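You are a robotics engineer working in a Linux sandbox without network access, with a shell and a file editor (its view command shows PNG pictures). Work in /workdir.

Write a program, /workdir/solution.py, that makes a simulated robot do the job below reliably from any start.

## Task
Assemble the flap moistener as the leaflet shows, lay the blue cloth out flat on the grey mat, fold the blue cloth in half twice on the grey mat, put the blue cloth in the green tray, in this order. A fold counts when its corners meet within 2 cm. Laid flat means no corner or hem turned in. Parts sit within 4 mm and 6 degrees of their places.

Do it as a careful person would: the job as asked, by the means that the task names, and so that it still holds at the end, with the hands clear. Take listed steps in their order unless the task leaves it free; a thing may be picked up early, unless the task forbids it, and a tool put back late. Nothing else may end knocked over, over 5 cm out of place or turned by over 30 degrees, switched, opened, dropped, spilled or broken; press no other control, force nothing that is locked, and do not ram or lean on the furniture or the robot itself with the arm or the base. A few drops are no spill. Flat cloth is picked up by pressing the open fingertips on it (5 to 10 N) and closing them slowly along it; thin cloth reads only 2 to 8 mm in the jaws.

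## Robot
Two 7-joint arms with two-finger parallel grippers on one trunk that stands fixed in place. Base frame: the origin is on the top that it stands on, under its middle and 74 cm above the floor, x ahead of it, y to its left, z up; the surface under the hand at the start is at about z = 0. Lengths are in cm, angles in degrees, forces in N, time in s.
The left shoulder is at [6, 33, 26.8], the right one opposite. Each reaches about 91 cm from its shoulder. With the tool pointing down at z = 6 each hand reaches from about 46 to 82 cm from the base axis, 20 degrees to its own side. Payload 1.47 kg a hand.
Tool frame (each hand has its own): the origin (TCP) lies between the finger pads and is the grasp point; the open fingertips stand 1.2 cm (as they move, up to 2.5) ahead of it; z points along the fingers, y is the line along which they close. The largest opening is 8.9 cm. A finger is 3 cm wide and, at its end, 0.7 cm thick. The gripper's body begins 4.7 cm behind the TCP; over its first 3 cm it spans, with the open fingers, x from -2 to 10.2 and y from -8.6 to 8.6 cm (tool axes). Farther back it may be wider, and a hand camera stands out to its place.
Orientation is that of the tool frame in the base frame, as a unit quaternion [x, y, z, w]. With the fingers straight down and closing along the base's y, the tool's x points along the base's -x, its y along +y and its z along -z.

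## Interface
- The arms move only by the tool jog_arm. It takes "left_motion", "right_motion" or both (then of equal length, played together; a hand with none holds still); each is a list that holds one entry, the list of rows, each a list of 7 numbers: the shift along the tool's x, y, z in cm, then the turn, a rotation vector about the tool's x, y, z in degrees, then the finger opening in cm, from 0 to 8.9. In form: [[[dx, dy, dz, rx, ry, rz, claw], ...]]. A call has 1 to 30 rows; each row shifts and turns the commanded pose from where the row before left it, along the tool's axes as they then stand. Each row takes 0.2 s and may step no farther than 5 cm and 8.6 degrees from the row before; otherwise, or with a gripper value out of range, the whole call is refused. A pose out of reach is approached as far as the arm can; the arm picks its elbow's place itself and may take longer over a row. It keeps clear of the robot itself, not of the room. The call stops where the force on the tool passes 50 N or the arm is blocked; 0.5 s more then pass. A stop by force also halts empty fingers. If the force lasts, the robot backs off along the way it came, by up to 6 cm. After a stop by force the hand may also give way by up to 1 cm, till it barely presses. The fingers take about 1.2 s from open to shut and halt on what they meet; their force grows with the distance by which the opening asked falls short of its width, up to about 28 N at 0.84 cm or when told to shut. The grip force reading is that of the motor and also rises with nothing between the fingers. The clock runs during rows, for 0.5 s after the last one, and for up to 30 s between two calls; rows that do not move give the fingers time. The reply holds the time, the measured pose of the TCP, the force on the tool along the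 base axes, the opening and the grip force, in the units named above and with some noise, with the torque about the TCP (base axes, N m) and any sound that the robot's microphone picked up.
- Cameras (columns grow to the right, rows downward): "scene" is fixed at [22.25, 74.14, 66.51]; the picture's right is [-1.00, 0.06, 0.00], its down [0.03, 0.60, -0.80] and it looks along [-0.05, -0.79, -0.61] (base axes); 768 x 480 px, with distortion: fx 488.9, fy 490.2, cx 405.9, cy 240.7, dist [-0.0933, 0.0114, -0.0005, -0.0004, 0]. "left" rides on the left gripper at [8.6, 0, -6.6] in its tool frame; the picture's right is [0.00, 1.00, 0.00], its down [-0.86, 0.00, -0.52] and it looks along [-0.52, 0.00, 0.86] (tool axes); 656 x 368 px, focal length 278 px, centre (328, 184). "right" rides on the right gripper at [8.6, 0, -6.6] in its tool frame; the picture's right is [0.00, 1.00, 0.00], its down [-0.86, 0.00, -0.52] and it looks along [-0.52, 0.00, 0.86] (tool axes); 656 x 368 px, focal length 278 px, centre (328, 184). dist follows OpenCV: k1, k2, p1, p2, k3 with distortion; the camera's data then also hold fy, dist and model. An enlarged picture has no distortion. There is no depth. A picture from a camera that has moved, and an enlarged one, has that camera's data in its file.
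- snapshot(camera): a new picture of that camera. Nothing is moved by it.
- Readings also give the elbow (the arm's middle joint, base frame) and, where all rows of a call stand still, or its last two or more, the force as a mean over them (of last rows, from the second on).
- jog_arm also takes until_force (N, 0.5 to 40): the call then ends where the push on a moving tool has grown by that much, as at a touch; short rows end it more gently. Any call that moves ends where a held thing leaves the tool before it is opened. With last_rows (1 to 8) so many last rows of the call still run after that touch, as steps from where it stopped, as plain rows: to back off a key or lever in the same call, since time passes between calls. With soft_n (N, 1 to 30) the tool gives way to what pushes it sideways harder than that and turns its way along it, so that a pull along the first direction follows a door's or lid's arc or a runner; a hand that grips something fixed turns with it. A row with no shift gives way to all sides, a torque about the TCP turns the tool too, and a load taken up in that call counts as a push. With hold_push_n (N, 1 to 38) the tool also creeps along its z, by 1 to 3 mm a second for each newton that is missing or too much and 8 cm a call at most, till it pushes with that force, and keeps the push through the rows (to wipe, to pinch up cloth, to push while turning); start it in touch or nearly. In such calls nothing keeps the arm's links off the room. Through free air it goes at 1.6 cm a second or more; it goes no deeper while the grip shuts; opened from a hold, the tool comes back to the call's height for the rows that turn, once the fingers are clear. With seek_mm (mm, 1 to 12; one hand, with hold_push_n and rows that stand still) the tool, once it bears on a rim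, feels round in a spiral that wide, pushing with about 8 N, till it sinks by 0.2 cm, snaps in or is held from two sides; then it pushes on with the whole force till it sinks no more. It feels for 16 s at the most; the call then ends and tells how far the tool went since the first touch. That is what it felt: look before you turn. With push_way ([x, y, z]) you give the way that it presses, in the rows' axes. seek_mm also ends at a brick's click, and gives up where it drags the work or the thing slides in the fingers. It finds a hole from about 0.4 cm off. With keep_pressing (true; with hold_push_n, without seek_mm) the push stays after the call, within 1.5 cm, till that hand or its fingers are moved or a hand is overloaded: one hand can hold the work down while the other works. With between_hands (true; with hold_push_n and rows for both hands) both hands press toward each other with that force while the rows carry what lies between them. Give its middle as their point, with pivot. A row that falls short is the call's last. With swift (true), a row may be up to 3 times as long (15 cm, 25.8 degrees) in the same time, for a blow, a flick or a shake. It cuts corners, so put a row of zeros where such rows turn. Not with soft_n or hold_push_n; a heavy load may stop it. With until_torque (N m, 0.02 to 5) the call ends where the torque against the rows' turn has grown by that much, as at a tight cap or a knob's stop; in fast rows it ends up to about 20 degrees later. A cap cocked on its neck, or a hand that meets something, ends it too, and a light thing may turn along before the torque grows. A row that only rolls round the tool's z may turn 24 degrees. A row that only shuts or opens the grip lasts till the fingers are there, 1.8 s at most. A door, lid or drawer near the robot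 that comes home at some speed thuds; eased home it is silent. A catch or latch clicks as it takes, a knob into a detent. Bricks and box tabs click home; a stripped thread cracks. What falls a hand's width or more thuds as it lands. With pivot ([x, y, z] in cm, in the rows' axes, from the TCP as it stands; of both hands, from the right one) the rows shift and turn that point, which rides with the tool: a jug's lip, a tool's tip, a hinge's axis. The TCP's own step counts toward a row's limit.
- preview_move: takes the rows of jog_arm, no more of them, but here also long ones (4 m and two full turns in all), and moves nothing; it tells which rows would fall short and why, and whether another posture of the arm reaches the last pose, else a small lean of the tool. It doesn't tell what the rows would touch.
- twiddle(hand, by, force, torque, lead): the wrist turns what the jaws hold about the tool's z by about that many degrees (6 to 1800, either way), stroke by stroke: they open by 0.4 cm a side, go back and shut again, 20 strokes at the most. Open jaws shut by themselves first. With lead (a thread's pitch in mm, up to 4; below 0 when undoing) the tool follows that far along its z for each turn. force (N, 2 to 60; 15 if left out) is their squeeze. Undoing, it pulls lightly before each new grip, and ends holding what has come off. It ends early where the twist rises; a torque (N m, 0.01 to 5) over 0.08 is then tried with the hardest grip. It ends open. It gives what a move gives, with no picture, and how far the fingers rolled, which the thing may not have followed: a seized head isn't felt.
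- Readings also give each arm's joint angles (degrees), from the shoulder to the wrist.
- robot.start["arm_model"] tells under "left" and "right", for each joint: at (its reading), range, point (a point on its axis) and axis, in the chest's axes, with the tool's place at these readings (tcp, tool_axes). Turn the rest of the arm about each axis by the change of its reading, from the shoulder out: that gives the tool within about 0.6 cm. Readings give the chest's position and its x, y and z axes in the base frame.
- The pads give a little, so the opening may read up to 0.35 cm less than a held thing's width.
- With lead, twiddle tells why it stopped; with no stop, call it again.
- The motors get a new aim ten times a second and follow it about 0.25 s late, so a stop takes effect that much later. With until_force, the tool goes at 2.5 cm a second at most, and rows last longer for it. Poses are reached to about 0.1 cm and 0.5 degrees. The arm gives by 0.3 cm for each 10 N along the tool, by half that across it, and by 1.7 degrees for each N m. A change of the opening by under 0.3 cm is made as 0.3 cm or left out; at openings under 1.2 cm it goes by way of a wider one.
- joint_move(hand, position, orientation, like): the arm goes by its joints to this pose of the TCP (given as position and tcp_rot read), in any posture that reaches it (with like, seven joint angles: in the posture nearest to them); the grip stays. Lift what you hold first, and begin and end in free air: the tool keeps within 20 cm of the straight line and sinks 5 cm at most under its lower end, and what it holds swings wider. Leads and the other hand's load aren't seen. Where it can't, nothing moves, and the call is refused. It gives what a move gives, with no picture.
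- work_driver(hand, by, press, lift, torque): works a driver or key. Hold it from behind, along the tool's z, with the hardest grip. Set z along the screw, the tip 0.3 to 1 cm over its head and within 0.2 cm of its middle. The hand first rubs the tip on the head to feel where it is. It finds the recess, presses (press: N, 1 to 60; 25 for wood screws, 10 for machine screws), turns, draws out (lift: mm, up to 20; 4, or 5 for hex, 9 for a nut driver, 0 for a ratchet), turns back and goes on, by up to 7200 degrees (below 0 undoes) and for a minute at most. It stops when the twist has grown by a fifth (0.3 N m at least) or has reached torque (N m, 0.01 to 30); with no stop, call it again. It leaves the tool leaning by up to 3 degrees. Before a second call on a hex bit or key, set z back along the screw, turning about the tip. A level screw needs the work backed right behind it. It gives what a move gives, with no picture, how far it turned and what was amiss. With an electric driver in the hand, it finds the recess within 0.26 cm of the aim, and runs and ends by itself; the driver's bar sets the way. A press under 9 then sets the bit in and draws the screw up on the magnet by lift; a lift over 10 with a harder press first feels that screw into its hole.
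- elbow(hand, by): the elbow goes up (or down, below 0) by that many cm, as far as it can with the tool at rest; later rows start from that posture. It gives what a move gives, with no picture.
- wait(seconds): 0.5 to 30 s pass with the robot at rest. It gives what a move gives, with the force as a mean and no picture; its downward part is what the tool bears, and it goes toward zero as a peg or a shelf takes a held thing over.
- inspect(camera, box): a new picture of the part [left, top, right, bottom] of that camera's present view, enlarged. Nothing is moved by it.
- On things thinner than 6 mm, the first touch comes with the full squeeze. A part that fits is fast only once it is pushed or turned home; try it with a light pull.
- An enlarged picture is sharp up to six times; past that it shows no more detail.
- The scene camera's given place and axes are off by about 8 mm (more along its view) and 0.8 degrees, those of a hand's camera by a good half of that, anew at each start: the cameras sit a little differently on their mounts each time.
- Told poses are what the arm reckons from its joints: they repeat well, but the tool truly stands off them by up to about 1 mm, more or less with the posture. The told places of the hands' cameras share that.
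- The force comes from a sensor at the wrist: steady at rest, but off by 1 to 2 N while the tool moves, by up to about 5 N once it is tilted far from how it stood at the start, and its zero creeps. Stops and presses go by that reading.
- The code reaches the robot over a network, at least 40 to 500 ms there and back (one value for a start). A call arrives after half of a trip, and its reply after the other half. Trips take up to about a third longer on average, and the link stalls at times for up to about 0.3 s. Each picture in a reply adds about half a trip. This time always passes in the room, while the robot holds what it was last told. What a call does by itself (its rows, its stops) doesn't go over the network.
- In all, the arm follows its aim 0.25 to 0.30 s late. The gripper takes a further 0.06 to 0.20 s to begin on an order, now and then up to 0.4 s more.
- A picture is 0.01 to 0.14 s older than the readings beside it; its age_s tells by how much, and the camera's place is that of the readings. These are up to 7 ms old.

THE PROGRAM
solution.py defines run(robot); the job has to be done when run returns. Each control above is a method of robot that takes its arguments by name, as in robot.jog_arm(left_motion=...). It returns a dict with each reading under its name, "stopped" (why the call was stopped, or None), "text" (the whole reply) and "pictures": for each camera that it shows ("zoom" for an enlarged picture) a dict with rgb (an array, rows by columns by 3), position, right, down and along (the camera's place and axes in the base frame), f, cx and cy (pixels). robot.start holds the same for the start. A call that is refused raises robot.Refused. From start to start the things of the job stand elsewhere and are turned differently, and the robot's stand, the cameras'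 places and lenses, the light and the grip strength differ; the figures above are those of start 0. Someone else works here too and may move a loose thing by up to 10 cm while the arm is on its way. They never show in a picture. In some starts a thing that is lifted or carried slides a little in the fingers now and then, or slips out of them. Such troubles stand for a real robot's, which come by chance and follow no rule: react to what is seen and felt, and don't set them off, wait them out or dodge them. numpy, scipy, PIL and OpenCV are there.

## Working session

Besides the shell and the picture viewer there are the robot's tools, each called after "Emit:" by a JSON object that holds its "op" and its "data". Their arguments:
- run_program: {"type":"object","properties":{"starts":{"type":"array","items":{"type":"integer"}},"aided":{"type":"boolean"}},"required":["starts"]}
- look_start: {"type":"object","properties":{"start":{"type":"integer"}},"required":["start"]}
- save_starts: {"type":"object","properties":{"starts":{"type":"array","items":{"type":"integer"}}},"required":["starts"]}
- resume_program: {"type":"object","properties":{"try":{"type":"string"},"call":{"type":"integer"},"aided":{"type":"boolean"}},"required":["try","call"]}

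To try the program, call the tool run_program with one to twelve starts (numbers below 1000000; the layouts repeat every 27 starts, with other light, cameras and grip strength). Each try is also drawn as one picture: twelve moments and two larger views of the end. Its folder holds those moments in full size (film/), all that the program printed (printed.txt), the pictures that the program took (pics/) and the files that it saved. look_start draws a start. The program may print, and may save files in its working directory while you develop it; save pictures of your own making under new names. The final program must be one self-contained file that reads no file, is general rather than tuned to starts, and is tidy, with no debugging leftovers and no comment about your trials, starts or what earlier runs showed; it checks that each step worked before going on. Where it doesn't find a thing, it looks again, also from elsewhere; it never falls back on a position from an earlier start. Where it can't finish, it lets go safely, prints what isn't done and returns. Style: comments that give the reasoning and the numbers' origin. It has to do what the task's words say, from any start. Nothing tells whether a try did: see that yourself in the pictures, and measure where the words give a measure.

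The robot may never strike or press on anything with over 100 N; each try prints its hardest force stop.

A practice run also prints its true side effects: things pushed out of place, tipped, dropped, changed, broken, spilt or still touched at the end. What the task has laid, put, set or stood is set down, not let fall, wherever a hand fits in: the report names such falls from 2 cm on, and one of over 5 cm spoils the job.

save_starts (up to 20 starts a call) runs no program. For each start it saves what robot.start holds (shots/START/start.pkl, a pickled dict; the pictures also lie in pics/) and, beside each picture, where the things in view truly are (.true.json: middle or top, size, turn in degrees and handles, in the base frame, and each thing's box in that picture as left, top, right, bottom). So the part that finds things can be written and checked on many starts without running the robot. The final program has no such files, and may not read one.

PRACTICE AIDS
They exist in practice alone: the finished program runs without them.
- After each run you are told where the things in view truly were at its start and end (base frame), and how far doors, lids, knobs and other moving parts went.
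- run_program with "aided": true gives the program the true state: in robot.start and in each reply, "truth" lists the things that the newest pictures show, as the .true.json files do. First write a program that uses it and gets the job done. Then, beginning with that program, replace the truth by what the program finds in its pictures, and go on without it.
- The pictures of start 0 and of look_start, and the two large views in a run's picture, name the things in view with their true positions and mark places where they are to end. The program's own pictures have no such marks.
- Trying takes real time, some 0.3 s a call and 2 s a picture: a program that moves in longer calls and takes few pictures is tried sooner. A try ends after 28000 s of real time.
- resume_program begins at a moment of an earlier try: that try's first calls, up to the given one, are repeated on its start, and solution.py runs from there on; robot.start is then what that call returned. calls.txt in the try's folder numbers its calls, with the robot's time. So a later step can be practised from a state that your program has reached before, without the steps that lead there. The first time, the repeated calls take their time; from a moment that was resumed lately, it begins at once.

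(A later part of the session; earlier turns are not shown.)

```bash
cd /workdir; cat src/c_robot.py src/g_pair.py
```

```text
# The robot's guard stops an arm this much sooner before these links of the other (preview_move).
GUARD_MARGINS = np.array([2.0, 1.4, 1.4, 0, 0, 0, 0])
FAR_SWUNG = 65.0         # an elbow that the robot has swung farther is raised before a long way
AMPLE_ROOM = 4.0         # more clearance than this is worth nothing


class Rig:
    """Both arms, with what is known of the things round them."""

    def __init__(self, robot):
        self.robot = robot
        self.arms = {name: Arm(name, robot.start) for name in HANDS}
        self.obstacles = {"wall": Wall((200, 0), (1, 0))}      # far off, until it has been found
        # Each arm's base, which stays where it is in any posture.
        self.trunks = {arm: self.bulk(arm)[:arm.first[2]] for arm in self.arms.values()}

    def other(self, arm):
        return self.arms["left" if arm.name == "right" else "right"]

    # ---- clearance ----

    def clearance(self, arm, q, opening, skip=(), other=None, load=()):
        """The least gap of the arm in posture q to the room, the mast, itself and `other`.

        `other` holds the other arm's spheres and `load` those of held things, in tool axes.
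        Gaps to the robot count 1 cm less, as its own guard keeps about that margin. The elbow
        needs more room at the wall: the robot swings it aside, most of all when it is fully bent.
        """
        if q is None:
            return -99.0
        own, first = arm.spheres(q, opening, load), arm.first
        moving, hand = own[first[2]:], own[first[7]:]
        body = hand[:BODY_SPHERES]
        least = min(AMPLE_ROOM, gap(moving, MAST) - 1.0, gap(hand, own[:first[4]]) - 1.0,
                    gap(own[first[6]:first[7]], own[:first[3]]),
                    (body[:, 2] - body[:, 3]).min() + 1.0,
                    self.elbow_room(arm, own) - 2.0 - max(q[3] - 160, 0) / 2)
        if other is not None:
            least = min(least, gap(moving, other) - 1.0)
        if len(arm.halts) > 1:
            # One halt may be chance. After two, plans keep 5 cm or 30 degrees away from the pose.
            p, r = arm.pose(q)
            if sum(dist(p, there) < 5 and np.vdot(r, axes) > 2.7 for there, axes in arm.halts[-10:]) > 1:
                least = min(least, 0.0)
        things = [thing for name, thing in self.obstacles.items() if name not in skip]
        spans = cdist(np.reshape([thing.centre for thing in things], (-1, 3)), moving[:, :3])
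        for thing, span in zip(things, (spans - moving[:, 3]).min(axis=1)):
            if span - thing.radius < least:
                least = min(least, (thing.distance(moving[:, :3]) - moving[:, 3]).min())
        return float(least)

    def elbow_room(self, arm, own):
        """How far the upper arm and the forearm, among an arm's spheres, are from the wall."""
        elbow = own[arm.first[2]:arm.first[5]]
        return (self.obstacles["wall"].distance(elbow[:, :3]) - elbow[:, 3]).min()

    def free(self, points, skip=()):
        """How far something that lay on these points would be from things, robot and the top's edge."""
        feet = np.vstack([MAST[:1]] + [arm.shape[:1] for arm in self.arms.values()])
        edge = WALL_FROM_MAT + EDGE_FROM_MAT - self.obstacles["wall"].distance(points).max()
        return min(gap(np.c_[points, np.zeros(len(points))], feet), edge,
                   *(thing.distance(points).min() for name, thing in self.obstacles.items()
                     if name not in skip))

    def bulk(self, arm, q=None, opening=None):
        """All of an arm's spheres, as it stands or in posture q, for the other arm to keep off."""
        own = arm.spheres(arm.q if q is None else q, arm.claw if opening is None else opening)
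        own[:len(arm.link_of), 3] += GUARD_MARGINS[arm.link_of]
        return own

    def best_posture(self, arm, p, r, opening, skip=(), other=None, enough=2.5):
        """(clearance, posture) for a pose; the elbow swings aside only where that gains room."""
        best = (-99.0, None)
        for swing in (0, 30, -30, 55, -55):
            q = arm.posture(p, r, swing)
            room = self.clearance(arm, q, opening, skip, other)
            room = min(room, enough) - abs(swing) / 40 if swing else room
            if room > best[0]:
                best = (room, q)
            if best[0] >= enough - abs(swing) / 40 or (q is None and dist(p[:2], arm.base) > 30):
                break
        return best

    # ---- calls ----

    def take(self, reply):
        for arm in self.arms.values():
            arm.read(reply)
        return reply

    def raise_elbow(self, arm):
        with contextlib.suppress(self.robot.Refused):
            self.take(self.robot.elbow(hand=arm.name, by=25))

    def mind_elbow(self, arm, path):
        """How many of these rows may be run before the elbow's place has to be checked again.

        The robot picks that place without regard to the wall, and lets it wander by up to
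        0.6 cm a row and 7 cm a call. So near the wall it is raised to its place every few rows.
        """
        def rooms(q):
            found = []
            for p, r, _ in path:
                near = arm.follow(p, r, q)
                q = q if near is None else near
                found.append(self.elbow_room(arm, arm.spheres(q, 0.0)))
            return np.array(found)

        room, upright = rooms(arm.q), arm.posture(arm.p, arm.r)
        if room.min() < 7 and upright is not None and rooms(upright).min() > room.min() + 1:
            self.raise_elbow(arm)
            room = rooms(arm.q)
        if room[:2].min() < min(self.elbow_room(arm, arm.spheres(arm.q, 0.0)) - 0.2, 0.3):
            arm.halts += [path[0][:2]] * 2
            raise Trouble(f"the {arm.name} elbow would touch the wall")
        tight = np.flatnonzero(room < np.minimum(1 + 0.6 * np.arange(len(path)), 7))
        return max(tight[0], 2) if len(tight) else len(path)

    def jog(self, paths, **options):
        """Lead one or both hands through {arm: [(position, axes, opening), ...]}.

        Returns why the robot stopped, or None; raises Trouble where an arm fell short.
        """
        count = max(map(len, paths.values()))
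        paths = {arm: path + path[-1:] * (count - len(path)) for arm, path in paths.items()}
        while any(paths.values()):
            count, motions = 30, {}
            for arm, path in paths.items() if "hold_push_n" not in options else ():
                safe = self.mind_elbow(arm, path[:30])
                count = count if options else min(count, safe)
            for arm, path in paths.items():
                rows = []
                for p, r, claw in path[:count]:
                    rows.append([*(arm.aim_r.T @ (p - arm.aim_p)).tolist(),
                                 *rotvec(arm.aim_r.T @ r).tolist(), float(claw)])
                    arm.aim_p, arm.aim_r, arm.claw = p, r, claw
                motions[arm.name + "_motion"] = [rows]
            try:
                reply = self.take(self.robot.jog_arm(**motions, **options))
            except self.robot.Refused as refusal:
                for arm in paths:
                    arm.aim_p, arm.aim_r = arm.p, arm.r
                raise Trouble(f"a move was refused: {refusal}") from None
            short = "out of reach" in reply["text"]
            astray = [arm for arm in paths if dist(arm.aim_p, arm.p) > 0.7]
            for arm in paths:
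                if short or arm in astray or reply["stopped"] or "hold_push_n" in options:
                    arm.aim_p, arm.aim_r = arm.p, arm.r
            if reply["stopped"]:
                return reply["stopped"]
            if short and astray:
                astray[0].halts += [(astray[0].p, astray[0].r), paths[astray[0]][-1][:2]]
                raise Trouble(f"the {astray[0].name} arm cannot reach its aim")
            paths = {arm: path[count:] for arm, path in paths.items()}
        return None

    @staticmethod
    def line(start, end, step=4.0, count=None):
        """Poses along the straight way between two (position, axes, opening)."""
        (p0, r0, c0), (p1, r1, c1) = start, end
        swing = rotvec(r0.T @ r1)
        count = count or int(max(1, np.ceil(dist(p0, p1) / step),
                                 np.ceil(np.linalg.norm(swing) / 8.0)))
        return [(p0 + (np.asarray(p1) - p0) * s, r0 @ from_rotvec(swing * s), c0 + (c1 - c0) * s)
                for s in np.arange(1, count + 1) / count]

    def move(self, arm, p=None, r=None, claw=None, step=4.0, **options):
        """Go straight to a pose; what is left out stays as it is."""
        claw = arm.claw if claw is None else claw
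        end = (arm.aim_p if p is None else np.asarray(p, float),
               arm.aim_r if r is None else r, claw)
        return self.jog({arm: self.line((arm.aim_p, arm.aim_r, claw), end, step)}, **options)

    def move_both(self, stations, step=3.0, **options):
        """Lead hands in step through stations, each {arm: (position, axes, opening)}."""
        now = {arm: (arm.aim_p, arm.aim_r, arm.claw) for arm in stations[0]}
        paths = {arm: [] for arm in now}
        for station in stations:
            count = max(len(self.line(now[arm], station[arm], step)) for arm in now)
            for arm in now:
                paths[arm] += self.line(now[arm], station[arm], count=count)
            now = station
        return self.jog(paths, **options)

    def settle(self, arm, p, r, within=0.03):
        """Trim the pose until the joints report it: a plain move may end 1 mm and 0.5 deg off."""
        for _ in range(3):
            if dist(arm.p, p) < within and np.linalg.norm(rotvec(arm.r.T @ r)) < 0.3:
                break
            arm.aim_p, arm.aim_r = arm.p, arm.r
            self.move(arm, p, r)

    def repose(self, arm, q):
        """Bring the arm into posture q by its joints."""
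        p, r = arm.pose(q)
        try:
            self.take(self.robot.joint_move(
                hand=arm.name, position=p.tolist(), like=q.tolist(),
                orientation=Rotation.from_matrix(r).as_quat().tolist()))
        except self.robot.Refused as refusal:
            raise Trouble(f"the {arm.name} arm cannot change its posture: {refusal}") from None
        arm.aim_p, arm.aim_r = (p, r) if dist(p, arm.p) < 0.5 else (arm.p, arm.r)

    # ---- ways through the room ----

    def sweep(self, arm, q0, q1):
        """Postures from q0 to q1, so close together that each is one row from the last."""
        count = 1
        while True:
            qs = np.linspace(q0, q1, count + 1)
            poses = [arm.pose(q) for q in qs]
            worst = max(max(dist(a[0], b[0]) / 4.2, np.linalg.norm(rotvec(a[1].T @ b[1])) / 7.8)
                        for a, b in zip(poses, poses[1:]))
            if worst <= 1:
                return list(qs[1:])
            count = max(count + 1, int(count * worst))

    def climb(self, arm, q, height, drift):
        """Postures that take the tool up to this height, or None.

        Close to the robot it also drifts forward, out from under the shoulders.
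        """
        p, r = arm.pose(q)
        top, qs = at(p[:2] + (drift * (p[0] < 22), 0), max(height, p[2])), [q]
        if dist(p, top) > 0.2:
            for point in np.linspace(p, top, int(np.ceil(dist(p, top) / 4)) + 1)[1:]:
                qs.append(arm.follow(point, r, qs[-1]))
                if qs[-1] is None:
                    return None
        return qs

    def route(self, arm, goal, opening, other, skip=(), load=()):
        """Postures of the lowest safe way, up, across by the joints and down; or None."""
        def room(q):
            return self.clearance(arm, q, opening, skip, other, load)

        start = (arm.posture(arm.aim_p, arm.aim_r) if abs(arm.q[2]) > FAR_SWUNG else
                 arm.follow(arm.aim_p, arm.aim_r, arm.q))
        start = arm.q if start is None else start
        # Close to its ends the way may be as tight as they are.
        at_start, at_goal = min(room(start) - 0.5, 2.0), min(room(goal) - 0.5, 2.0)
        low = min(arm.p[2], arm.pose(goal)[0][2])
        best, heights = (-1.2, None), [h for h in (7, 9, 11, 14, 18, 24, 31, 38, 45) if h > low + 1]
        for drift, height in itertools.product((0, 12), [low] + heights):
            rise, fall = (self.climb(arm, q, height, drift) for q in (start, goal))
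            if rise is None or fall is None:
                continue
            upright = min(min(map(room, rise)) - at_start, min(map(room, fall)) - at_goal)
            for across in self.crossings(arm, rise[-1], fall[-1]):
                if min(arm.pose(q)[0][2] for q in across) < min(height - 1.0, 14):
                    continue
                spare = min(upright, min(map(room, across)) - max(min(at_start, at_goal), 1.0))
                if spare > best[0]:
                    best = (spare, rise[1:] + across + fall[-2::-1])
                if spare >= 0:
                    return best[1]
        return best[1]

    def crossings(self, arm, q0, q1):
        """Ways between two postures: direct, then bowed outward round the mast or the base."""
        middle = (q0 + q1) / 2
        p, r = arm.pose(middle)
        p[2] = max(p[2], min(arm.pose(q)[0][2] for q in (q0, q1)))
        out = at(unit(p[:2] - arm.base), 0)
        for shift in (0 * out, 6 * out, -6 * out, 12 * out, np.array([12.0, 0, 0])):
            via = arm.follow(p + shift, r, middle)
            if via is not None:
                yield self.sweep(arm, q0, via) + self.sweep(arm, via, q1)

    def fixed_bulk(self, arm):
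        """The spheres of an arm that others must go round: an idle arm makes way but its base."""
        return self.bulk(arm) if arm.busy else self.trunks[arm]

    def make_way(self, arm, spheres, always=False):
        """Swing an idle arm aside, unless it is well clear of these spheres already."""
        def aside(q, enough):
            """The shoulder cannot get far, but its bulge can be turned away."""
            _, shoulder, rest = np.split(self.bulk(arm, q), arm.first[2:4])
            return min(gap(rest, spheres), enough) + 5 * min(gap(shoulder[1:], spheres) - 3.0, 0)

        if arm.busy or (aside(arm.q, 8) == 8 and not always):
            return
        other, parks = self.bulk(self.other(arm)), []
        for bearing, radius in itertools.product(range(-135, 136, 15), (30, 40)):
            pose = at(arm.base + radius * way(bearing), 36), hand_down(bearing)
            q = arm.posture(*pose)
            if self.clearance(arm, q, FULL_OPEN, (), self.trunks[self.other(arm)]) > 3:
                parks.append((aside(q, 12) - np.abs(q - arm.q)[:4].max() / 30, q, pose))
        for _, q, pose in sorted(parks, key=lambda park: -park[0]):
            postures = self.route(arm, q, arm.opening, other)
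            if postures is not None:
                return self.drive(arm, postures, (*pose, arm.claw))
        raise Trouble(f"the {arm.name} arm cannot make way")

    def regroup(self):
        """After trouble: lift both hands and park them well apart, to begin afresh from there."""
        for arm in self.arms.values():
            arm.busy = False
            self.withdraw(arm)
        waiting = sorted(self.arms.values(), key=lambda arm: -dist(arm.p[:2], arm.base))
        for arm in waiting * 2:
            with contextlib.suppress(Trouble):
                if arm in waiting:
                    self.make_way(arm, self.bulk(self.other(arm)), always=True)
                    waiting.remove(arm)

    def travel(self, arm, p, r, claw=None, skip=(), load=(), also_clear=None):
        """Take the hand to a pose anywhere, round the known obstacles and the other arm."""
        claw = arm.claw if claw is None else claw
        p, widest, other = np.asarray(p, float), max(claw, arm.opening), self.other(arm)
        goal = self.best_posture(arm, p, r, claw, skip, self.fixed_bulk(other))[1]
        postures = None if goal is None else self.route(
            arm, goal, widest, self.fixed_bulk(other), skip, load)
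        if postures is not None and not other.busy:
            swept = [self.bulk(arm, q, widest) for q in postures[::-2]]
            self.make_way(other, np.vstack(swept + ([] if also_clear is None else [also_clear])))
            postures = self.route(arm, goal, widest, self.bulk(other), skip, load)
        if postures is None:
            arm.halts.append((p, r))
            raise Trouble(f"the {arm.name} arm has no free way to {np.round(p)}")
        self.drive(arm, postures, (p, r, claw))

    def drive(self, arm, postures, end):
        if abs(arm.q[2]) > FAR_SWUNG:
            self.raise_elbow(arm)
        path = [(*arm.pose(q), end[2]) for q in postures[:-1]] + [end]
        path = [pose for a, b in zip([(arm.aim_p, arm.aim_r, end[2])] + path, path)
                for pose in self.line(a, b, 4.8)]
        stopped = self.jog({arm: path})
        if stopped:
            raise Trouble(stopped)
        # The robot picks the elbow's place itself; bring it back where it has wandered.
        off = np.abs(arm.q - postures[-1])
        if (off[2] > 22 or off.max() > 90) and arm.p[2] > 12 and not arm.busy:
            with contextlib.suppress(Trouble):
                self.repose(arm, postures[-1])

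    def withdraw(self, arm, height=12.0):
        """Take a hand up and out of a tight place, by short steps toward more room."""
        other = self.bulk(self.other(arm))
        steps = [3 * UP] + [at(way(angle) * 3, rise) for rise in (3, 0) for angle in range(0, 360, 45)]

        def room(p):
            return min(self.clearance(arm, arm.follow(p, arm.r, arm.q), arm.claw, (), other), 2.0)

        for _ in range(10):
            if arm.p[2] > height and room(arm.p) > 1:
                return
            step = max(steps, key=lambda step: room(arm.p + step) + step[2] / 5)
            try:
                self.move(arm, arm.p + step, arm.r, until_force=8)
            except Trouble:
                steps = [other_step for other_step in steps if other_step is not step]

    # ---- looking ----

    def look(self, arm, points=None):
        """A view from this hand's camera; enlarged to these points, if any are given."""
        if points is None:
            picture = self.robot.snapshot(camera=arm.name)["pictures"][arm.name]
        else:
            box = arm.frame_round(points)
            picture = self.robot.inspect(camera=arm.name, box=box)["pictures"]["zoom"]
        own, other = arm.spheres(arm.q, arm.opening)[:arm.first[5]], self.other(arm)
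        view = View(picture, arm, np.vstack([MAST, own, other.spheres(other.q, other.opening)]))
        if "leaflet" in self.obstacles:
            hide_leaflet(view, self.obstacles["leaflet"])
        return view

    def look_down(self, points, distance, enlarge=False, not_from=None):
        """Take an idle hand to where its camera shows these points well, and return its view."""
        middle, options = np.mean(points, axis=0), []
        for arm in [arm for arm in self.arms.values() if not arm.busy]:
            other = self.fixed_bulk(self.other(arm))
            for side, tilt in itertools.product(range(0, 360, 30), (0, 12, 24)):
                # The fingers fill the foot of the picture, so the points go 7 degrees higher up.
                r = hand_down(side, CAMERA_LEAN - 7 - tilt)
                eye = middle - distance * (r @ turn((0, 1, 0), 7 - CAMERA_LEAN))[:, 2]
                p = eye - r @ CAMERA_AT
                q = arm.posture(p, r)
                room = self.clearance(arm, q, FULL_OPEN, (), other)
                if room < 1.5 or (not_from is not None and dist(eye, not_from) < distance / 4):
                    continue
                sight = np.vstack([beads(eye + (x - eye) * 0.3, x + UP * 2, 1.5) for x in points])
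                robot = np.vstack([MAST, other, self.bulk(arm, q)[:arm.first[5]]])
                score = (min(room, 3) + min(gap(sight, robot), 0) - tilt / 20
                         - np.abs(q - arm.q).max() / 80 - max(abs(q[6]) - 110, 0) / 30)
                options.append((score, arm, p, r, sight))
        for _, arm, p, r, sight in sorted(options, key=lambda option: -option[0])[:4]:
            try:
                self.travel(arm, p, r, FULL_OPEN, also_clear=sight)
                return self.look(arm, points if enlarge else None)
            except Trouble:
                continue
        raise Trouble(f"no hand gets a view of {np.round(middle)}")


# ---------------------------------------------------------------------------------------------
# Fitting the arms to ways of the fingertips
# ---------------------------------------------------------------------------------------------

LEANS = [(0, 0), *itertools.product((14, 28), range(0, 360, 45))]      # (size, heading)
LEAST_ROOM = 0.3         # no pose with less clearance is used
NO_WAY = (-99.0, None)


def tip_pose(tip, side, opening, lean=(0.0, 0.0)):
    """(position, axes, opening) with the fingertips at `tip` and the wrist leaning by `lean`.

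    The height is that of their lowest edge: a pad is 3 cm wide and 0.7 cm thick.
    """
    r = from_rotvec([-lean[1], lean[0], 0.0]) @ hand_down(side)
    rise = 1.5 * abs(r[2, 0]) + (opening / 2 + 0.7) * abs(r[2, 1])
    return np.asarray(tip, float) + UP * rise - r[:, 2] * tip_lead(opening), r, opening


class Spot:
    """Where a hand's fingertips are to be, with the heading of its camera and its opening."""

    def __init__(self, xy, z, side, opening=0.0, lean=(0.0, 0.0), stiff=False):
        self.tip, self.side, self.opening, self.lean = at(xy, z), side, opening, lean
        self.stiff = stiff

    def key(self):
        return tuple(round(10 * float(v)) for v in (*self.tip, self.side % 360, self.opening, *self.lean))

    def leans(self):
        """(cost, size, heading) of the further leans that it allows.

        Leaning does most harm where the cloth is taken up or laid down. On the top, both
        fingertips have to touch, so there the hand may only rock along the pads.
        """
        rocks = [(rock, self.side) for rock in (0, 10, -10, 20, -20)]
        dear = np.interp(self.tip[2], (0, 2.5, 8), (15, 20, 50))
        return ((abs(size) / dear, size, toward) for size, toward in (
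            LEANS[:1] if self.stiff else LEANS if self.tip[2] > 0 else rocks))

    def pose(self, lean):
        """A pad that leans touches the top with its edge, so that edge goes to the place."""
        shift = at(unit(lean), 0) * -0.8 * (self.tip[2] <= 0)
        return tip_pose(self.tip + shift, self.side, self.opening, lean + self.lean)


class Planner:
    """Fits one or two arms to a row of stations {arm: Spot}, leaning the hands only if need be."""

    def __init__(self, rig):
        self.rig, self.known, self.state = rig, {}, 0.0

    def refresh(self):
        """Forget what is known if the tray has been moved or an arm has halted since."""
        state = np.r_[self.rig.obstacles["tray"].centre, [len(a.halts) for a in self.rig.arms.values()]]
        if np.abs(state - self.state).max() > 0.8:
            self.known, self.state = {}, state

    def option(self, arm, spot, lean):
        """(clearance, pose, posture) of one arm, were the other out of its way."""
        rig, pose = self.rig, spot.pose(lean)
        q = arm.posture(pose[0], pose[1])
        room = rig.clearance(arm, q, spot.opening, (), rig.trunks[rig.other(arm)])
        return (room, pose, q) if room > LEAST_ROOM else None

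    def fit(self, arm, spot, floor, other=None):
        """(score, pose, posture) of the least leaning option that has room."""
        best, known = (-99.0, None, None), self.known.setdefault((arm.name, spot.key()), {})
        for cost, size, toward in spot.leans():
            if max(best[0], floor) >= 2.0 - cost:
                break
            if (size, toward) not in known:
                known[size, toward] = self.option(arm, spot, size * way(toward))
            if known[size, toward] is None:
                continue
            room, pose, q = known[size, toward]
            score = 2.0 - cost - max(abs(q[6]) - 125, 0) / 30
            if other is not None and score > max(best[0], floor):
                room = min(room, gap(self.rig.bulk(arm, q, spot.opening), other) - 1.0)
            if room > LEAST_ROOM and score + min(room - 2.0, 0) > best[0]:
                best = (score + min(room - 2.0, 0), pose, q)
        return best

    def plan(self, stations, floor=-1.0):
        """(score, poses): the least clearance, less a little for leaning; NO_WAY under `floor`."""
        def bulk(arm):
            return self.rig.bulk(arm, fits[arm][2], station[arm].opening)

        least, poses, before = 2.0, [], {}
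        for station in stations:
            fits = {arm: self.fit(arm, spot, floor) for arm, spot in station.items()}
            if min(fit[0] for fit in fits.values()) < floor:
                return NO_WAY
            if len(fits) == 2 and gap(*map(bulk, fits)) < 3:
                for arm in list(fits) * 2:
                    fits[arm] = max(self.fit(arm, station[arm], floor, bulk(self.rig.other(arm))),
                                    (-98.0, *fits[arm][1:]), key=lambda fit: fit[0])
            least = min(least, *(fit[0] for fit in fits.values()))
            # The wrist cannot roll through its stop between two stations.
            if least < floor or any(abs(fits[arm][2][6] - before[arm][2][6]) > 130 for arm in before):
                return NO_WAY
            before = fits
            poses.append({arm: fit[1] for arm, fit in fits.items()})
        return least, poses

    def passable(self, poses):
        """Whether the arms keep clear on the straight ways between these stations too."""
        rig = self.rig
        for start, end in zip(poses, poses[1:]):
            count = max(len(rig.line(start[arm], end[arm])) for arm in start) // 2 + 1
            ways = {arm: rig.line(start[arm], end[arm], count=count)[:-1] for arm in start}
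            for index in range(count - 1):
                qs = {arm: arm.posture(*ways[arm][index][:2]) for arm in start}
                if any(q is None for q in qs.values()):
                    return False
                for arm, q in qs.items():
                    other = rig.other(arm)
                    spheres = rig.bulk(other, qs[other], 0) if other in qs else rig.trunks[other]
                    if rig.clearance(arm, q, ways[arm][index][2], (), spheres) < 0:
                        return False
        return True

    def one_hand(self, ways, floor=-1.5):
        """(arm, poses, index) for the best of these (cost, spots) with either hand, or None."""
        best = (floor, None)
        for index, (cost, spots) in enumerate(ways):
            for arm in self.rig.arms.values():
                score, poses = self.plan([{arm: spot} for spot in spots], best[0] + cost)
                if poses is not None and score - cost > best[0] and self.passable(poses):
                    best = (score - cost, (arm, poses, index))
        return best[1]

    def clear_for(self, arm, poses):
        """Swing the other arm out of this one's way through these stations."""
        rig = self.rig
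        rig.make_way(rig.other(arm), np.vstack(
            [rig.bulk(arm, arm.posture(*pose[arm][:2])) for pose in poses]))

    def approach(self, poses):
        """Bring the hands to the first of these stations, and an idle arm out of their way."""
        rig, hovers = self.rig, poses[0]
        for order in itertools.permutations(hovers):
            try:
                if len(order) == 1:
                    self.clear_for(order[0], poses)
                for arm in order:
                    rig.travel(arm, *hovers[arm])
                    arm.busy = True
                return
            except Trouble as trouble:
                last = trouble
                for arm in hovers:
                    arm.busy = False
        for arm, hover in hovers.items():
            arm.halts.append(hover[:2])
        raise last
```

```bash
cd /workdir; cat src/j_cloth.py
```

```text
# ---------------------------------------------------------------------------------------------
# Handling the cloth
# ---------------------------------------------------------------------------------------------

CLOTH_HOVER = 9.0        # clear of the crumpled cloth, which stands up to 6.5 high
HOLDING = 0.05           # the jaws read 0.00 when empty, about 0.1 on one layer
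FIRM = 0.14              # and 0.16 or more on a tuft, which holds much better
# A pinch is the jaws' opening, how far inside the cloth's edge the inner finger stands, and by how
# much the outer one, which stands beside the cloth, is held lower.
CORNER_PINCH = (3.0, 3.3, 0.0)
WIDEST = 8.0             # jaws that are pressed down wide open cannot open further to shed the cloth


class Grip:
    """A place to pinch. The inner finger stays there while the outer one gathers the cloth.

    With both fingers on the cloth, or with pads that rock, only the uppermost layer comes up.
    To get them all, the outer finger has to scrape along the top beside them while the inner one
    presses them together.
    """

    CREEP = 1.0      # a second try opens wider, and goes this much farther in for each cm of that

    def __init__(self, edge, inward, pinch, lean=(0.0, 0.0), beyond=0.0):
        (self.opening, self.depth, self.step), self.beyond = pinch, beyond
        self.inward, self.xy, self.lean = inward, edge + inward * self.depth, np.array(lean)
        self.sides = (heading(inward) + 90, heading(inward) - 90)

    @classmethod
    def on(cls, corner):
        """A pinch creases the cloth for good, so it takes no more of a corner than it must."""
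        return cls(corner.xy + corner.inward * max(corner.cut - 1.0, 0), corner.inward, CORNER_PINCH)

    def hold(self):
        """Where the fingertips are once they have shut."""
        return self.xy

    def dip(self, opening):
        """The outward lean that has one fingertip (0.7 thick) on the layers and one on the top."""
        return min(np.degrees(self.step / (opening + 0.7)), 10.0)

    def spots(self, side):
        """Over the place, and down on it."""
        xy = self.xy - self.inward * self.opening / 2
        return (Spot(xy, CLOTH_HOVER, side, self.opening, self.lean),
                Spot(xy - unit(self.lean) * 0.8, 0, side, self.opening,
                     self.lean - self.inward * self.dip(self.opening), self.step > 0))

    def closing(self, p, r, opening):
        """The poses, 3 to a centimetre, in which the jaws shut about the inner fingertip.

        A held push only ever slackens while they shut, and then lower layers slide away under
        the upper one. Sinking by a millimetre a row keeps it up.
        """
        def to_inner(gap):
            return np.array([0, np.sign(r[:2, 1] @ self.inward) * (gap + 0.7) / 2, tip_lead(opening)])

        path, inner = [], p + r @ to_inner(opening)
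        for gap in (opening, *np.linspace(opening, 0, int(3 * opening)), 0):
            leaning = turn(at(left_of(self.inward), 0), self.dip(self.opening) - self.dip(gap)) @ r
            path.append((inner - leaning @ to_inner(gap), leaning, gap))
            inner = inner + r[:, 2] * 0.1 * (self.step > 0)
        return path


class Ridge(Grip):
    """A pinch astride a line: both fingers move in, so that the line comes up as its crest."""

    CREEP = 0.0

    def __init__(self, xy, across):
        super().__init__(xy, across, (4.0, 2.0, 0.0))

    def hold(self):
        return self.xy - self.inward * self.depth

    def closing(self, p, r, opening):
        return [(p + r[:, 2] * (tip_lead(opening) - tip_lead(gap)), r, gap)
                for gap in (opening, *np.linspace(opening, 0, int(3 * opening)), 0)]


class ClothHands:
    """What the hands can do with the cloth: see it, pinch it, lead it and let it go."""

    def __init__(self, rig, mat, centre):
        self.rig, self.mat, self.centre = rig, mat, np.array(centre[:2])
        self.arms, self.planner = list(rig.arms.values()), Planner(rig)
        self.doubted = False                   # whether the last pinch was called off
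        self.searches = itertools.cycle([mat[:2] + 22 * way(angle) for angle in (270, 0, 135)])

    def masked(self, view):
        """The view less the moistener's well, which is as blue as the cloth."""
        well = self.rig.obstacles["well"]
        view.hide(well.centre + (well.corners() - well.centre) * 1.3)
        return view

    def look(self, size=30.0, level=0.2):
        """The cloth's outline, from as many views as it takes to see all round it."""
        views, outline, distance = [], None, 46.0
        for _ in range(4):
            area = Box(self.centre, self.mat[2], size, size, 0).corners()[::2]
            try:
                views.insert(0, self.masked(self.rig.look_down(
                    area, distance, size < 30 and not views, views[0].pose()[0] if views else None)))
            except Trouble:
                distance = 52.0 if distance < 50 else 38.0
                continue
            outline, whole = trace_cloth(views, self.centre, 36, level)
            if outline is None:
                outline, distance = trace_cloth(views, (28, 0), 72, level)[0], 56.0
            if outline is not None:
                shift, self.centre = dist(outline.centre, self.centre), outline.centre
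                if whole and shift < distance / 4:
                    break
        if outline is None:
            if views:
                self.centre = next(self.searches)
            raise Trouble("the cloth is not to be seen")
        return outline

    def touch(self, arm, p):
        self.rig.move(arm, p - 0.8 * UP, step=0.3, until_force=3)

    def still_there(self, arm, outline):
        """Whether the cloth near this hand lies as it was seen: someone may have moved it."""
        view, near = self.masked(self.rig.look(arm)), outline.loop[::3]
        out = -left_of(np.roll(near, -2, axis=0) - np.roll(near, 2, axis=0))
        out *= 1.6 / np.linalg.norm(out, axis=1, keepdims=True)
        inside = (near - out)[np.linalg.norm(near - arm.p[:2], axis=1) < 9]
        outside = (near + out)[np.linalg.norm(near - arm.p[:2], axis=1) < 6]
        right = []
        for points, blue in ((inside, True), (outside, False)):
            pixels = view.project(np.c_[points, np.full(len(points), 0.2)])
            # Seen from so low, the cloth shines and is only half as blue.
            seen = view.sample(navy(view), pixels[None])[0] > CLOTH_BLUE / 2
            right.append((seen == blue)[view.shows(pixels)])
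        return all(len(r) < 6 or np.mean(r) > least for r, least in zip(right, (0.4, 0.3)))

    def pinch(self, grips, poses, outline):
        """Go to the first two stations, press the open fingertips on the cloth and close them."""
        rig, downs = self.rig, poses[1]
        self.planner.approach(poses)
        rig.move_both([{arm: (p + 2.5 * UP, r, claw) for arm, (p, r, claw) in downs.items()}])
        for arm in downs:
            self.touch(arm, downs[arm][0])
        # If the outline was just seen anew after such a doubt, the better view has the say.
        self.doubted = not self.doubted and not self.still_there(arm, outline)
        if self.doubted:
            raise Trouble("the cloth has been moved")
        for arm in sorted(downs, key=lambda arm: grips[arm].depth):
            self.gather(arm, grips[arm], downs[arm], (0.0, 0.6, 1.2))

    def gather(self, arm, grip, down, widenings):
        """Shut the jaws along the cloth; again from a wider opening as long as the hold is weak."""
        p, r, opening = down
        for wider in widenings:
            if wider:
                creep = at(grip.inward, 0) * grip.CREEP * wider
                self.rig.move(arm, p + 1.2 * UP, r, opening + wider)
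                self.rig.move(arm, arm.aim_p + creep)
                self.touch(arm, p + creep)
            self.rig.jog({arm: grip.closing(arm.aim_p, arm.aim_r, arm.claw)}, hold_push_n=9)
            if arm.opening > FIRM:
                break
        if arm.opening < HOLDING:
            raise Trouble(f"the {arm.name} hand does not catch the cloth")

    def lead(self, poses, step=3.0):
        """Take the holding hands through these stations."""
        stopped = self.rig.move_both(poses, step)
        if stopped or any(arm.opening < HOLDING for arm in poses[0]):
            raise Trouble(stopped or "the cloth slipped out of the fingers")

    def release(self, arms, away=None):
        """Open these hands and lift them off the cloth, on to the station `away` if one is given."""
        rig = self.rig
        if any(arm.claw < 3 for arm in arms):
            rig.jog({arm: [(arm.aim_p, arm.aim_r, max(arm.claw, 3.0))] for arm in arms})
        for arm in arms:
            arm.busy = False
        claws = {arm: min(arm.claw + 0.8, FULL_OPEN) for arm in arms}
        stations = [{arm: (arm.aim_p - 4 * arm.aim_r[:, 2], arm.aim_r, claws[arm]) for arm in arms}]
        if away is not None:
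            stations.append({arm: (*away[arm][:2], claws[arm]) for arm in arms})
        with contextlib.suppress(Trouble):
            rig.move_both(stations, 4.0)
        for arm in arms:
            rig.withdraw(arm, 6.0)

    def stroke(self, corner, inward, depth):
        """One fingertip holds the cloth `depth` inside a corner. The other brushes out over the
        corner and rests on its tip, as a crease yields only slowly. False if no hand gets there."""
        place, narrow, wide = corner + inward * depth, 1.3, min(depth - 1.1, WIDEST)
        found = self.planner.one_hand([
            (0, [Spot(place - inward * gap / 2, z, side, gap)
                 for gap, z in ((narrow, 7), (narrow, 0), (wide, 0), (wide, 7))])
            for side in (heading(inward) + 90, heading(inward) - 90)])
        if found is None:
            return False
        arm, poses, _ = found
        self.planner.approach(poses)
        # A lean of 3 degrees puts the push on the inner finger, one of -1 on the outer.
        count, level = int(2 * (wide - narrow)), poses[1][arm][1]
        gaps = [narrow, *np.linspace(narrow, wide, count), *[wide] * 18]
        leans = [3, *np.linspace(3, 1.5, count), *[-1] * 18]
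        path = []
        for gap, lean in zip(gaps, leans):
            r = turn(at(left_of(inward), 0), lean) @ level
            inner = (0, np.sign(r[:2, 1] @ inward) * gap / 2, tip_lead(gap))
            path.append((at(place, 0) - r @ inner, r, gap))
        self.rig.move(arm, path[0][0] + 2.5 * UP, path[0][1])
        self.touch(arm, path[0][0])
        offset = arm.aim_p - path[0][0]
        self.rig.jog({arm: [(p + offset, r, gap) for p, r, gap in path]}, hold_push_n=4)
        self.release([arm], poses[-1])
        return True

    def draw(self, corner, inward):
        """Draw the uppermost layer's slack out toward a corner; False if no hand gets there.

        Layer slides on layer more easily than on what bears them, until it is taut.
        """
        found = self.planner.one_hand([
            (0, [Spot(corner + inward * depth, z, heading(inward) + side)
                 for depth, z in ((3.5, 7), (3.5, 0), (1.5, 0), (1.5, 7))])
            for side in (90, -90, 0, 180)])
        if found is None:
            return False
        arm, poses, _ = found
        p, r, _ = poses[1][arm]
        self.planner.approach(poses)
        self.rig.move(arm, p + 3 * UP, r)
        self.touch(arm, p)
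        self.rig.move(arm, arm.aim_p - at(inward * 2, 0), step=0.3, hold_push_n=2)
        arm.busy = False
        self.rig.move(arm, *poses[-1][arm])
        return True

    def cure(self, outline, corner):
        """Stroke a corner of the flat cloth whose tip is missing; False if no hand gets there."""
        cut = -outline.depth(corner)
        edge = outline.loop[np.linalg.norm(outline.loop - corner, axis=1).argmin()]
        # A flap's tip lies mirrored in its crease, and the stroke has to begin beyond it.
        inward = unit(unit(outline.centre - corner) + unit(edge - corner) * np.clip(cut - 1.5, 0, 2))
        return self.stroke(corner, inward, max(2 * cut + 2.5, 6.5))

    def slide(self, outline, goal, swing):
        """Slide the cloth's middle to `goal`, and turn it, with the open fingertips pressed on it.

        They press near the edge that leads, so as to draw the cloth rather than push it, and so
        far to the side that the pull itself turns it (0.38 sides is a square's mean radius).
        For a large turn they press in the middle, which only a folded cloth stands.
        """
        middle = outline.quad().mean(axis=0)
        onward, ways, spin = unit(goal - middle), [], abs(swing) > 25
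        aside = np.clip(-0.38 ** 2 * outline.area * np.radians(swing) / (dist(goal, middle) + 1), -8, 8)
        leads = [onward * ahead + left_of(onward) * aside for ahead in np.arange(18, 0, -0.5)]
        lead = next((lead for lead in leads if not spin and min(
            outline.depth(middle + lead + left_of(onward) * s) for s in (-5, 5)) > 2), np.zeros(2))
        for share, side in itertools.product((1, 0.7, 0.4, 0), range(0, 360, 90)):
            ways.append((1 - share + side % 180 / 200, [
                Spot(middle + (goal - middle) * s + way(heading(lead) + swing * s) * np.hypot(*lead) * share,
                     z, heading(onward) + side + swing * s, WIDEST)
                for s, z in ((0, 7), (0, 0), (0.5, 0), (1, 0), (1, 7))]))
        found = self.planner.one_hand(ways, -2.0)
        if found is None:
            raise Trouble("no hand can slide the cloth")
        arm, poses, _ = found
        self.planner.approach(poses)
        p, r, _ = poses[1][arm]
        self.rig.move(arm, p + 2.5 * UP, r)
        self.touch(arm, p)
        path, offset = [(arm.aim_p, arm.aim_r, WIDEST)], arm.aim_p - p
        for end, end_r, _ in (pose[arm] for pose in poses[2:4]):
            count = int(max(dist(end + offset, path[-1][0]), abs(swing) / 9)) + 1
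            path += self.rig.line(path[-1], (end + offset, end_r, WIDEST), count=count)
        self.rig.jog({arm: path}, hold_push_n=4)
        self.centre = goal
        self.release([arm], poses[-1])


class Drape:
    """A shape in which two hands lay the cloth down, drawing it after them.

    They hold it `held_in` behind its leading edge, and end `low` over the top with the jaws
    turned by `twist`.
    """

    def __init__(self, width, depth, held_in, twist=0.0, low=0.6):
        self.width, self.depth, self.held_in, self.twist, self.low = width, depth, held_in, twist, low
        self.hang = depth - held_in


SQUARE = Drape(CLOTH_SIDE, CLOTH_SIDE, CORNER_PINCH[1] / np.sqrt(2), twist=45.0)
TRIANGLE = Drape(38.0, 23.0, 1.0)
HALF = Drape(CLOTH_SIDE, CLOTH_SIDE / 2, 1.0, low=1.0)


class Spreader(ClothHands):
    """Lays the cloth out.

    Hung from one point, its lowest point is a corner. Trailed so over the mat, it shows two
    opposite corners; drawn taut by those, it lies down as a triangle whose short sides are hems;
< truncated lines 304-324 >
...ad):
        """How far a cloth that covered this rectangle would be from everything else."""
        cover = cover_of(quad, 11)
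        return self.rig.free(np.c_[cover, np.full(len(cover), 0.5)])

    def beds(self, drape):
        """Places to lay the square or the triangle, best first: (cost, middle, travel heading).

        The hands' next work will be at its corners, so those have to be easy to get at.
        """
        beds = []
        for u, v, toward in itertools.product(range(-18, 19, 3), range(-9, 28, 3),
                                              range(0, 360, 90 if drape is SQUARE else 45)):
            middle, toward = self.on_mat(u, v), self.mat[2] + toward
            room = self.room_for(rectangle_at(middle, way(toward), drape.depth, drape.width))
            if room > 0:
                corners = rectangle_at(middle, way(toward), drape.depth - 4, drape.width - 4)
                if drape is TRIANGLE:
                    corners[[0, 3]] = corners[[0, 3]].mean(axis=0)
                beds.append((dist(middle, self.home) / 20 + max(3 - room, 0) / 2
                             - sum(map(self.ease, corners)) / 3, middle, toward))
        return sorted(beds, key=lambda bed: bed[0])[:80]

    def abreast(self, middle, across, span, z, cameras, twist=0.0):
        """A station of both hands; `across` is the heading from the right one to the left one.

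        With a twist of 45 the jaws close along the diagonals of a cloth that lies to the left
        of that heading.
        """
        return {arm: Spot(middle + sign * way(across) * span / 2, z, across + camera + sign * twist)
                for arm, sign, camera in zip(self.arms, (1, -1), cameras)}

    def laying(self, drape, bed, across, cameras, run_up, span):
        """Stations from hanging to lying. The way follows the curve in which the cloth trails
        over the mat, so that it is drawn a little all the while and its corners straighten.
        They touch down at a shallow angle: a steep one turns them under."""
        hang, toward = drape.hang, way(bed[2])
        end = bed[1] + toward * (drape.depth / 2 - drape.held_in)
        twist = drape.twist * np.sign(way(across + 90) @ -toward)
        return [self.abreast(end - toward * back, across, span - 0.4 * share, z, cameras, twist * share)
                for back, z, share in (
                    (hang + run_up, hang + 4, 0), (hang + run_up - 1, hang + 0.5, 0),
                    (hang - 3, hang - 4, 0), (0.45 * hang, 0.55 * hang, 0.2), (3, 4.5, 0.8),
                    (0, drape.low, 1))]

    def lifting(self, holds, hanging, cameras):
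        """Stations from holds {arm: (point, side)} to the station where the cloth hangs."""
        (left, _), (right, _) = (holds[arm] for arm in self.arms)
        high = [hanging[arm].tip for arm in self.arms]
        across, middle = heading(left - right), (left + right)[:2] / 2
        swing, goal = wrap(heading(high[0] - high[1]) - across), (high[0] + high[1])[:2] / 2
        span = min(dist(left, right) - 1.0, dist(*high))
        first = self.abreast(middle, across, span, max(left[2], 12), cameras)
        return [{arm: Spot(spot.tip, spot.tip[2], spot.side + wrap(holds[arm][1] - spot.side) / 2)
                 for arm, spot in first.items()},
                self.abreast((middle + goal) / 2, across + swing / 2, span, max(left[2], 26), cameras),
                self.abreast(goal, across + swing, span, high[0][2], cameras)]

    def best_bed(self, drape, beds, holds, span, inside=0, before=(), floor=-9.0):
        """(score, poses, how to lay) for hands that hold the cloth at these places.

        `inside` is above 0 if the cloth had better lie to the left of the way from the right hand
        to the left one, and its size is what the other side costs.
        """
        best, plan = (floor, None, None), self.planner.plan
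        start = heading(holds[self.arms[0]][0] - holds[self.arms[1]][0])
        choices = [[c for c in (0, 180) if abs(wrap(holds[arm][1] - start - c)) < 100]
                   for arm in self.arms]
        options = []
        for bed, sense, run_up in itertools.product(beds, (90, -90), (8, 4)):
            swing = abs(wrap(bed[2] + sense - start))
            cost = bed[0] + swing / 300 + (8 - run_up) / 10 + abs(inside) * (inside * sense < 0)
            if swing < 125:
                options.append((cost, bed, bed[2] + sense, run_up))
        for cost, bed, across, run_up in sorted(options, key=lambda option: option[0]):
            for cameras in itertools.product(*choices):
                if 2.0 - cost < best[0] + 0.2:
                    return best
                lay = self.laying(drape, bed, across, cameras, run_up, span)
                below = np.linspace(*(at(spot.tip, 3) for spot in lay[0].values()), 9)
                if self.rig.free(below) < 1.5 or plan(lay[::-1], best[0] + cost + 0.1)[1] is None:
                    continue
                score, poses = plan([*before, *self.lifting(holds, lay[0], cameras), *lay],
                                    best[0] + cost + 0.1)
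                if poses is not None and self.planner.passable(poses):
                    best = (score - cost, poses, (drape, bed, across, cameras, run_up))
        return best

    def best_lift(self, drape, beds, options, span, floor):
        """(score, poses, grips, how to lay) for the best of these (inside, left grip, right grip)."""
        best = (floor, None, None, None)
        for inside, *both in options:
            grips = dict(zip(self.arms, both))
            for sides in itertools.product(*(grip.sides for grip in both)):
                down = [dict(zip(self.arms, spots)) for spots in zip(*map(Grip.spots, both, sides))]
                if self.planner.plan(down, max(best[0], -1.0))[1] is not None:
                    holds = {arm: (at(grips[arm].hold(), 0), side) for arm, side in zip(self.arms, sides)}
                    score, poses, how = self.best_bed(drape, beds, holds, span, inside, down, best[0])
                    if poses is not None:
                        best = (score, poses, grips, how)
        return best

    def stretch(self, across):
        """Draw the hands apart until the cloth is taut; returns the span that it then has."""
        left, right = self.arms
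        slack = (right.force - left.force)[:2] @ way(across) / 2
        for _ in range(4):
            count = int((39 - dist(left.tips(), right.tips())) / 0.8)
            self.rig.jog({arm: [(arm.aim_p + at(way(across), 0) * sign * 0.4 * (k + 1), arm.aim_r, 0)
                                for k in range(max(count, 1))]
                          for arm, sign in ((left, 1), (right, -1))}, until_force=2.5)
            pull = (right.force - left.force)[:2] @ way(across) / 2 - slack
            if min(left.opening, right.opening) < HOLDING:
                break
            if pull > 0.6:
                # The cloth gives by about 0.8 cm for each newton.
                return dist(left.tips(), right.tips()) - 0.8 * min(pull, 2.0) + 0.2
        raise Trouble("the cloth does not come taut")

    def spread(self, outline, first, last, drape, turn_over=False):
        """Take two corners, draw them taut and lay the cloth from them; False if the hands cannot."""
        keep, ends = -3.0 if turn_over else 0.5 * (drape is SQUARE), (Grip.on(first), Grip.on(last))
        _, poses, grips, how = self.best_lift(
            drape, self.beds(drape), [(keep, *ends[::-1]), (-keep, *ends)], drape.width - 4.2, -9.0)
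        if poses is None:
            return False
        self.pinch(grips, poses, outline)
        self.lead(poses[2:5], 4.0)
        span = self.stretch(how[2])
        poses = self.planner.plan(self.laying(*how, span), -3.0)[1]
        # The span tells whether the two corners are neighbours or opposite ones.
        held = SQUARE if span < CLOTH_SIDE else TRIANGLE
        if poses is None or held is not drape or not self.planner.passable(poses):
            holds = {arm: (arm.tips(), side_of(arm.r)) for arm in self.arms}
            _, poses, how = self.best_bed(held, self.beds(held), holds, span)
            if poses is None:
                raise Trouble("the hands have no room to lay the cloth")
        self.lay(poses, how[1])
        return True

    def lay(self, poses, bed):
        self.lead(poses, 2.0)
        self.centre = bed[1]
        self.release(self.arms, poses[-3])

    def trailing(self, arm, tip, side, before=()):
        """(score, poses) for lifting the cloth from there and trailing it, 40 cm long, on the top.

        It is to lie crosswise before the robot, with one end handy for each arm.
        """
        lines, best = [], (-9.0, None)
        for u, v, slant, sense in itertools.product((-8, -4, 0, 4, 8), range(-12, 25, 6),
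                                                    (-40, -20, 0, 20, 40), (90, -90)):
            middle, onward = self.on_mat(u, v), way(sense + slant)
            start, end = middle - onward * 21, middle + onward * 19
            if self.rig.free(np.linspace(at(start, 1), at(end, 1), 9)) > 6:
                lines.append((abs(v) / 25 + abs(u) / 50 + abs(slant) / 80 + dist(tip[:2], start) / 100
                              - (self.ease(start + 3 * onward) + self.ease(end)) / 3, start, onward))
        for cost, start, onward in sorted(lines, key=lambda line: line[0])[:60]:
            for swing in (0, 60, -60):
                if 2.0 - cost - abs(swing) / 200 < best[0] + 0.2:
                    continue
                spots = [*before, Spot(tip, max(tip[2], 14), side),
                         Spot((tip[:2] + start) / 2, max(tip[2], 30), side + swing / 2),
                         *(Spot(start + onward * s, z, side + swing)
                           for s, z in ((0, 39), (14, 28), (28, 14), (38, 4), (40, 1)))]
                score, poses = self.planner.plan([{arm: spot} for spot in spots], best[0] + cost)
                if poses is not None and self.planner.passable(poses):
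                    best = max(best, (score - cost - abs(swing) / 200, poses), key=lambda b: b[0])
        return best

    def lay_trail(self, arm, poses):
        self.lead(poses, 3.5)
        self.head = arm.tips()[:2]
        self.centre = (self.head + poses[-5][arm][0][:2]) / 2
        self.release([arm], poses[-3])

    def trail(self, outline, skip, loose):
        """Take the likeliest of the cloth's own corners, but for the first few, and trail it."""
        def promise(corner):
            if self.head is not None:
                return dist(corner.xy, self.head)
            return (min(*corner.legs, 7) / 7 - corner.oddness()
                    + dist(corner.xy, outline.centre) / 8 + corner.xy @ loose)

        corners = sorted(outline.corners, key=promise, reverse=True)
        for corner in corners[skip:] + corners[:skip]:
            grip = Grip.on(corner)
            _, poses, arm = max(((*self.trailing(arm, at(grip.xy, 0), side, grip.spots(side)), arm)
                                 for arm in self.arms for side in grip.sides
                                 if self.planner.plan([{arm: s} for s in grip.spots(side)])[1]),
                                key=lambda option: option[0], default=(0, None, None))
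            if poses is not None:
                self.pinch({arm: grip}, poses, outline)
                return self.lay_trail(arm, poses[2:])
        raise Trouble("no hand can take the cloth where it lies")

    def put_down(self):
        """After trouble: let go of the cloth, first trailing it on the top if it hangs."""
        self.planner.refresh()
        busy = [arm for arm in self.arms if arm.busy]
        high = [arm for arm in busy if arm.opening > HOLDING and arm.claw == 0 and arm.tips()[2] > 6]
        if len(busy) > len(high[:1]):
            self.release([arm for arm in busy if arm not in high[:1]])
        for arm in high[:1]:
            with contextlib.suppress(Trouble):
                poses = self.trailing(arm, arm.tips(), side_of(arm.r))[1]
                if poses is not None:
                    self.planner.clear_for(arm, poses)
                    self.lay_trail(arm, poses)
            if arm.busy:
                with contextlib.suppress(Trouble):
                    self.rig.move(arm, at(arm.aim_p, 4), step=2, until_force=5)
                self.release([arm])
        self.rig.regroup()

    def overhang(self, points):
        """How far these points stand out over the mat's edges."""
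        local = (np.asarray(points) - self.mat[:2]) @ turn(UP, self.mat[2])[:2, :2]
        return float((np.abs(local) - np.divide(MAT_SIZE, 2)).max())

    def smooth(self, outline, least):
        """Work at the corners of which more than `least` is missing; False if nothing was done.

        Where the hands cannot get at one, the cloth is slid to a place where they can.
        """
        flawed = [corner for corner in outline.quad() if -outline.depth(corner) > least]
        missed = [corner for corner in flawed if not self.cure(outline, corner)]
        if not flawed or len(missed) < len(flawed):
            return bool(flawed)
        shifts = [bed[1] - outline.centre for bed in self.beds(SQUARE) if dist(bed[1], outline.centre) > 4]
        if shifts:
            self.slide(outline, outline.centre + min(shifts, key=lambda shift: np.hypot(*shift) / 8 - sum(
                self.ease(corner + shift) for corner in missed)), 0)
        return bool(shifts)

    def open_out(self, outline, loose):
        """One step toward lying flat: spread the cloth by two corners, or else trail it by one.

        If it is known to be folded, `loose` points to where its own corners lie.
        """
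        share, ends = outline.area / CLOTH_SIDE ** 2, outline.ends()
        length, self.stuck = dist(ends[0].xy, ends[1].xy), self.stuck + 1
        if share > min(self.widest + 0.05, 0.8):
            self.widest, self.stuck = share, 0
        if self.head is not None and length > 31:
            pairs = [(*ends, TRIANGLE)]
        elif share > 0.9:
            # A tip that no stroke brings out is tucked under. Held, and with the cloth turned
            # over, it comes to lie on top.
            hems = sorted(outline.hems()[:4], key=lambda hem: -max(hem[1].cut, hem[2].cut))
            pairs = [(a, b, SQUARE) for _, a, b in hems]
        elif self.head is None and share > 0.33 and self.stuck < 3:
            pairs = [(a, b, SQUARE) for doubt, a, b in outline.hems()[:4]
                     if doubt < 1 + share and (a.xy + b.xy - 2 * outline.centre) @ loose >= 0]
        else:
            pairs = []
        if any(self.spread(outline, *pair, share > 0.9) for pair in pairs):
            self.head, self.trails = None, 0
        else:
            # A folded cloth can be trailed to and fro by its creases for ever: break that round.
            self.widest, self.stuck, self.trails = 0.0, 0, self.trails + 1
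            self.trail(outline, int(self.trails % 3 == 0 and length < 31), loose)
```

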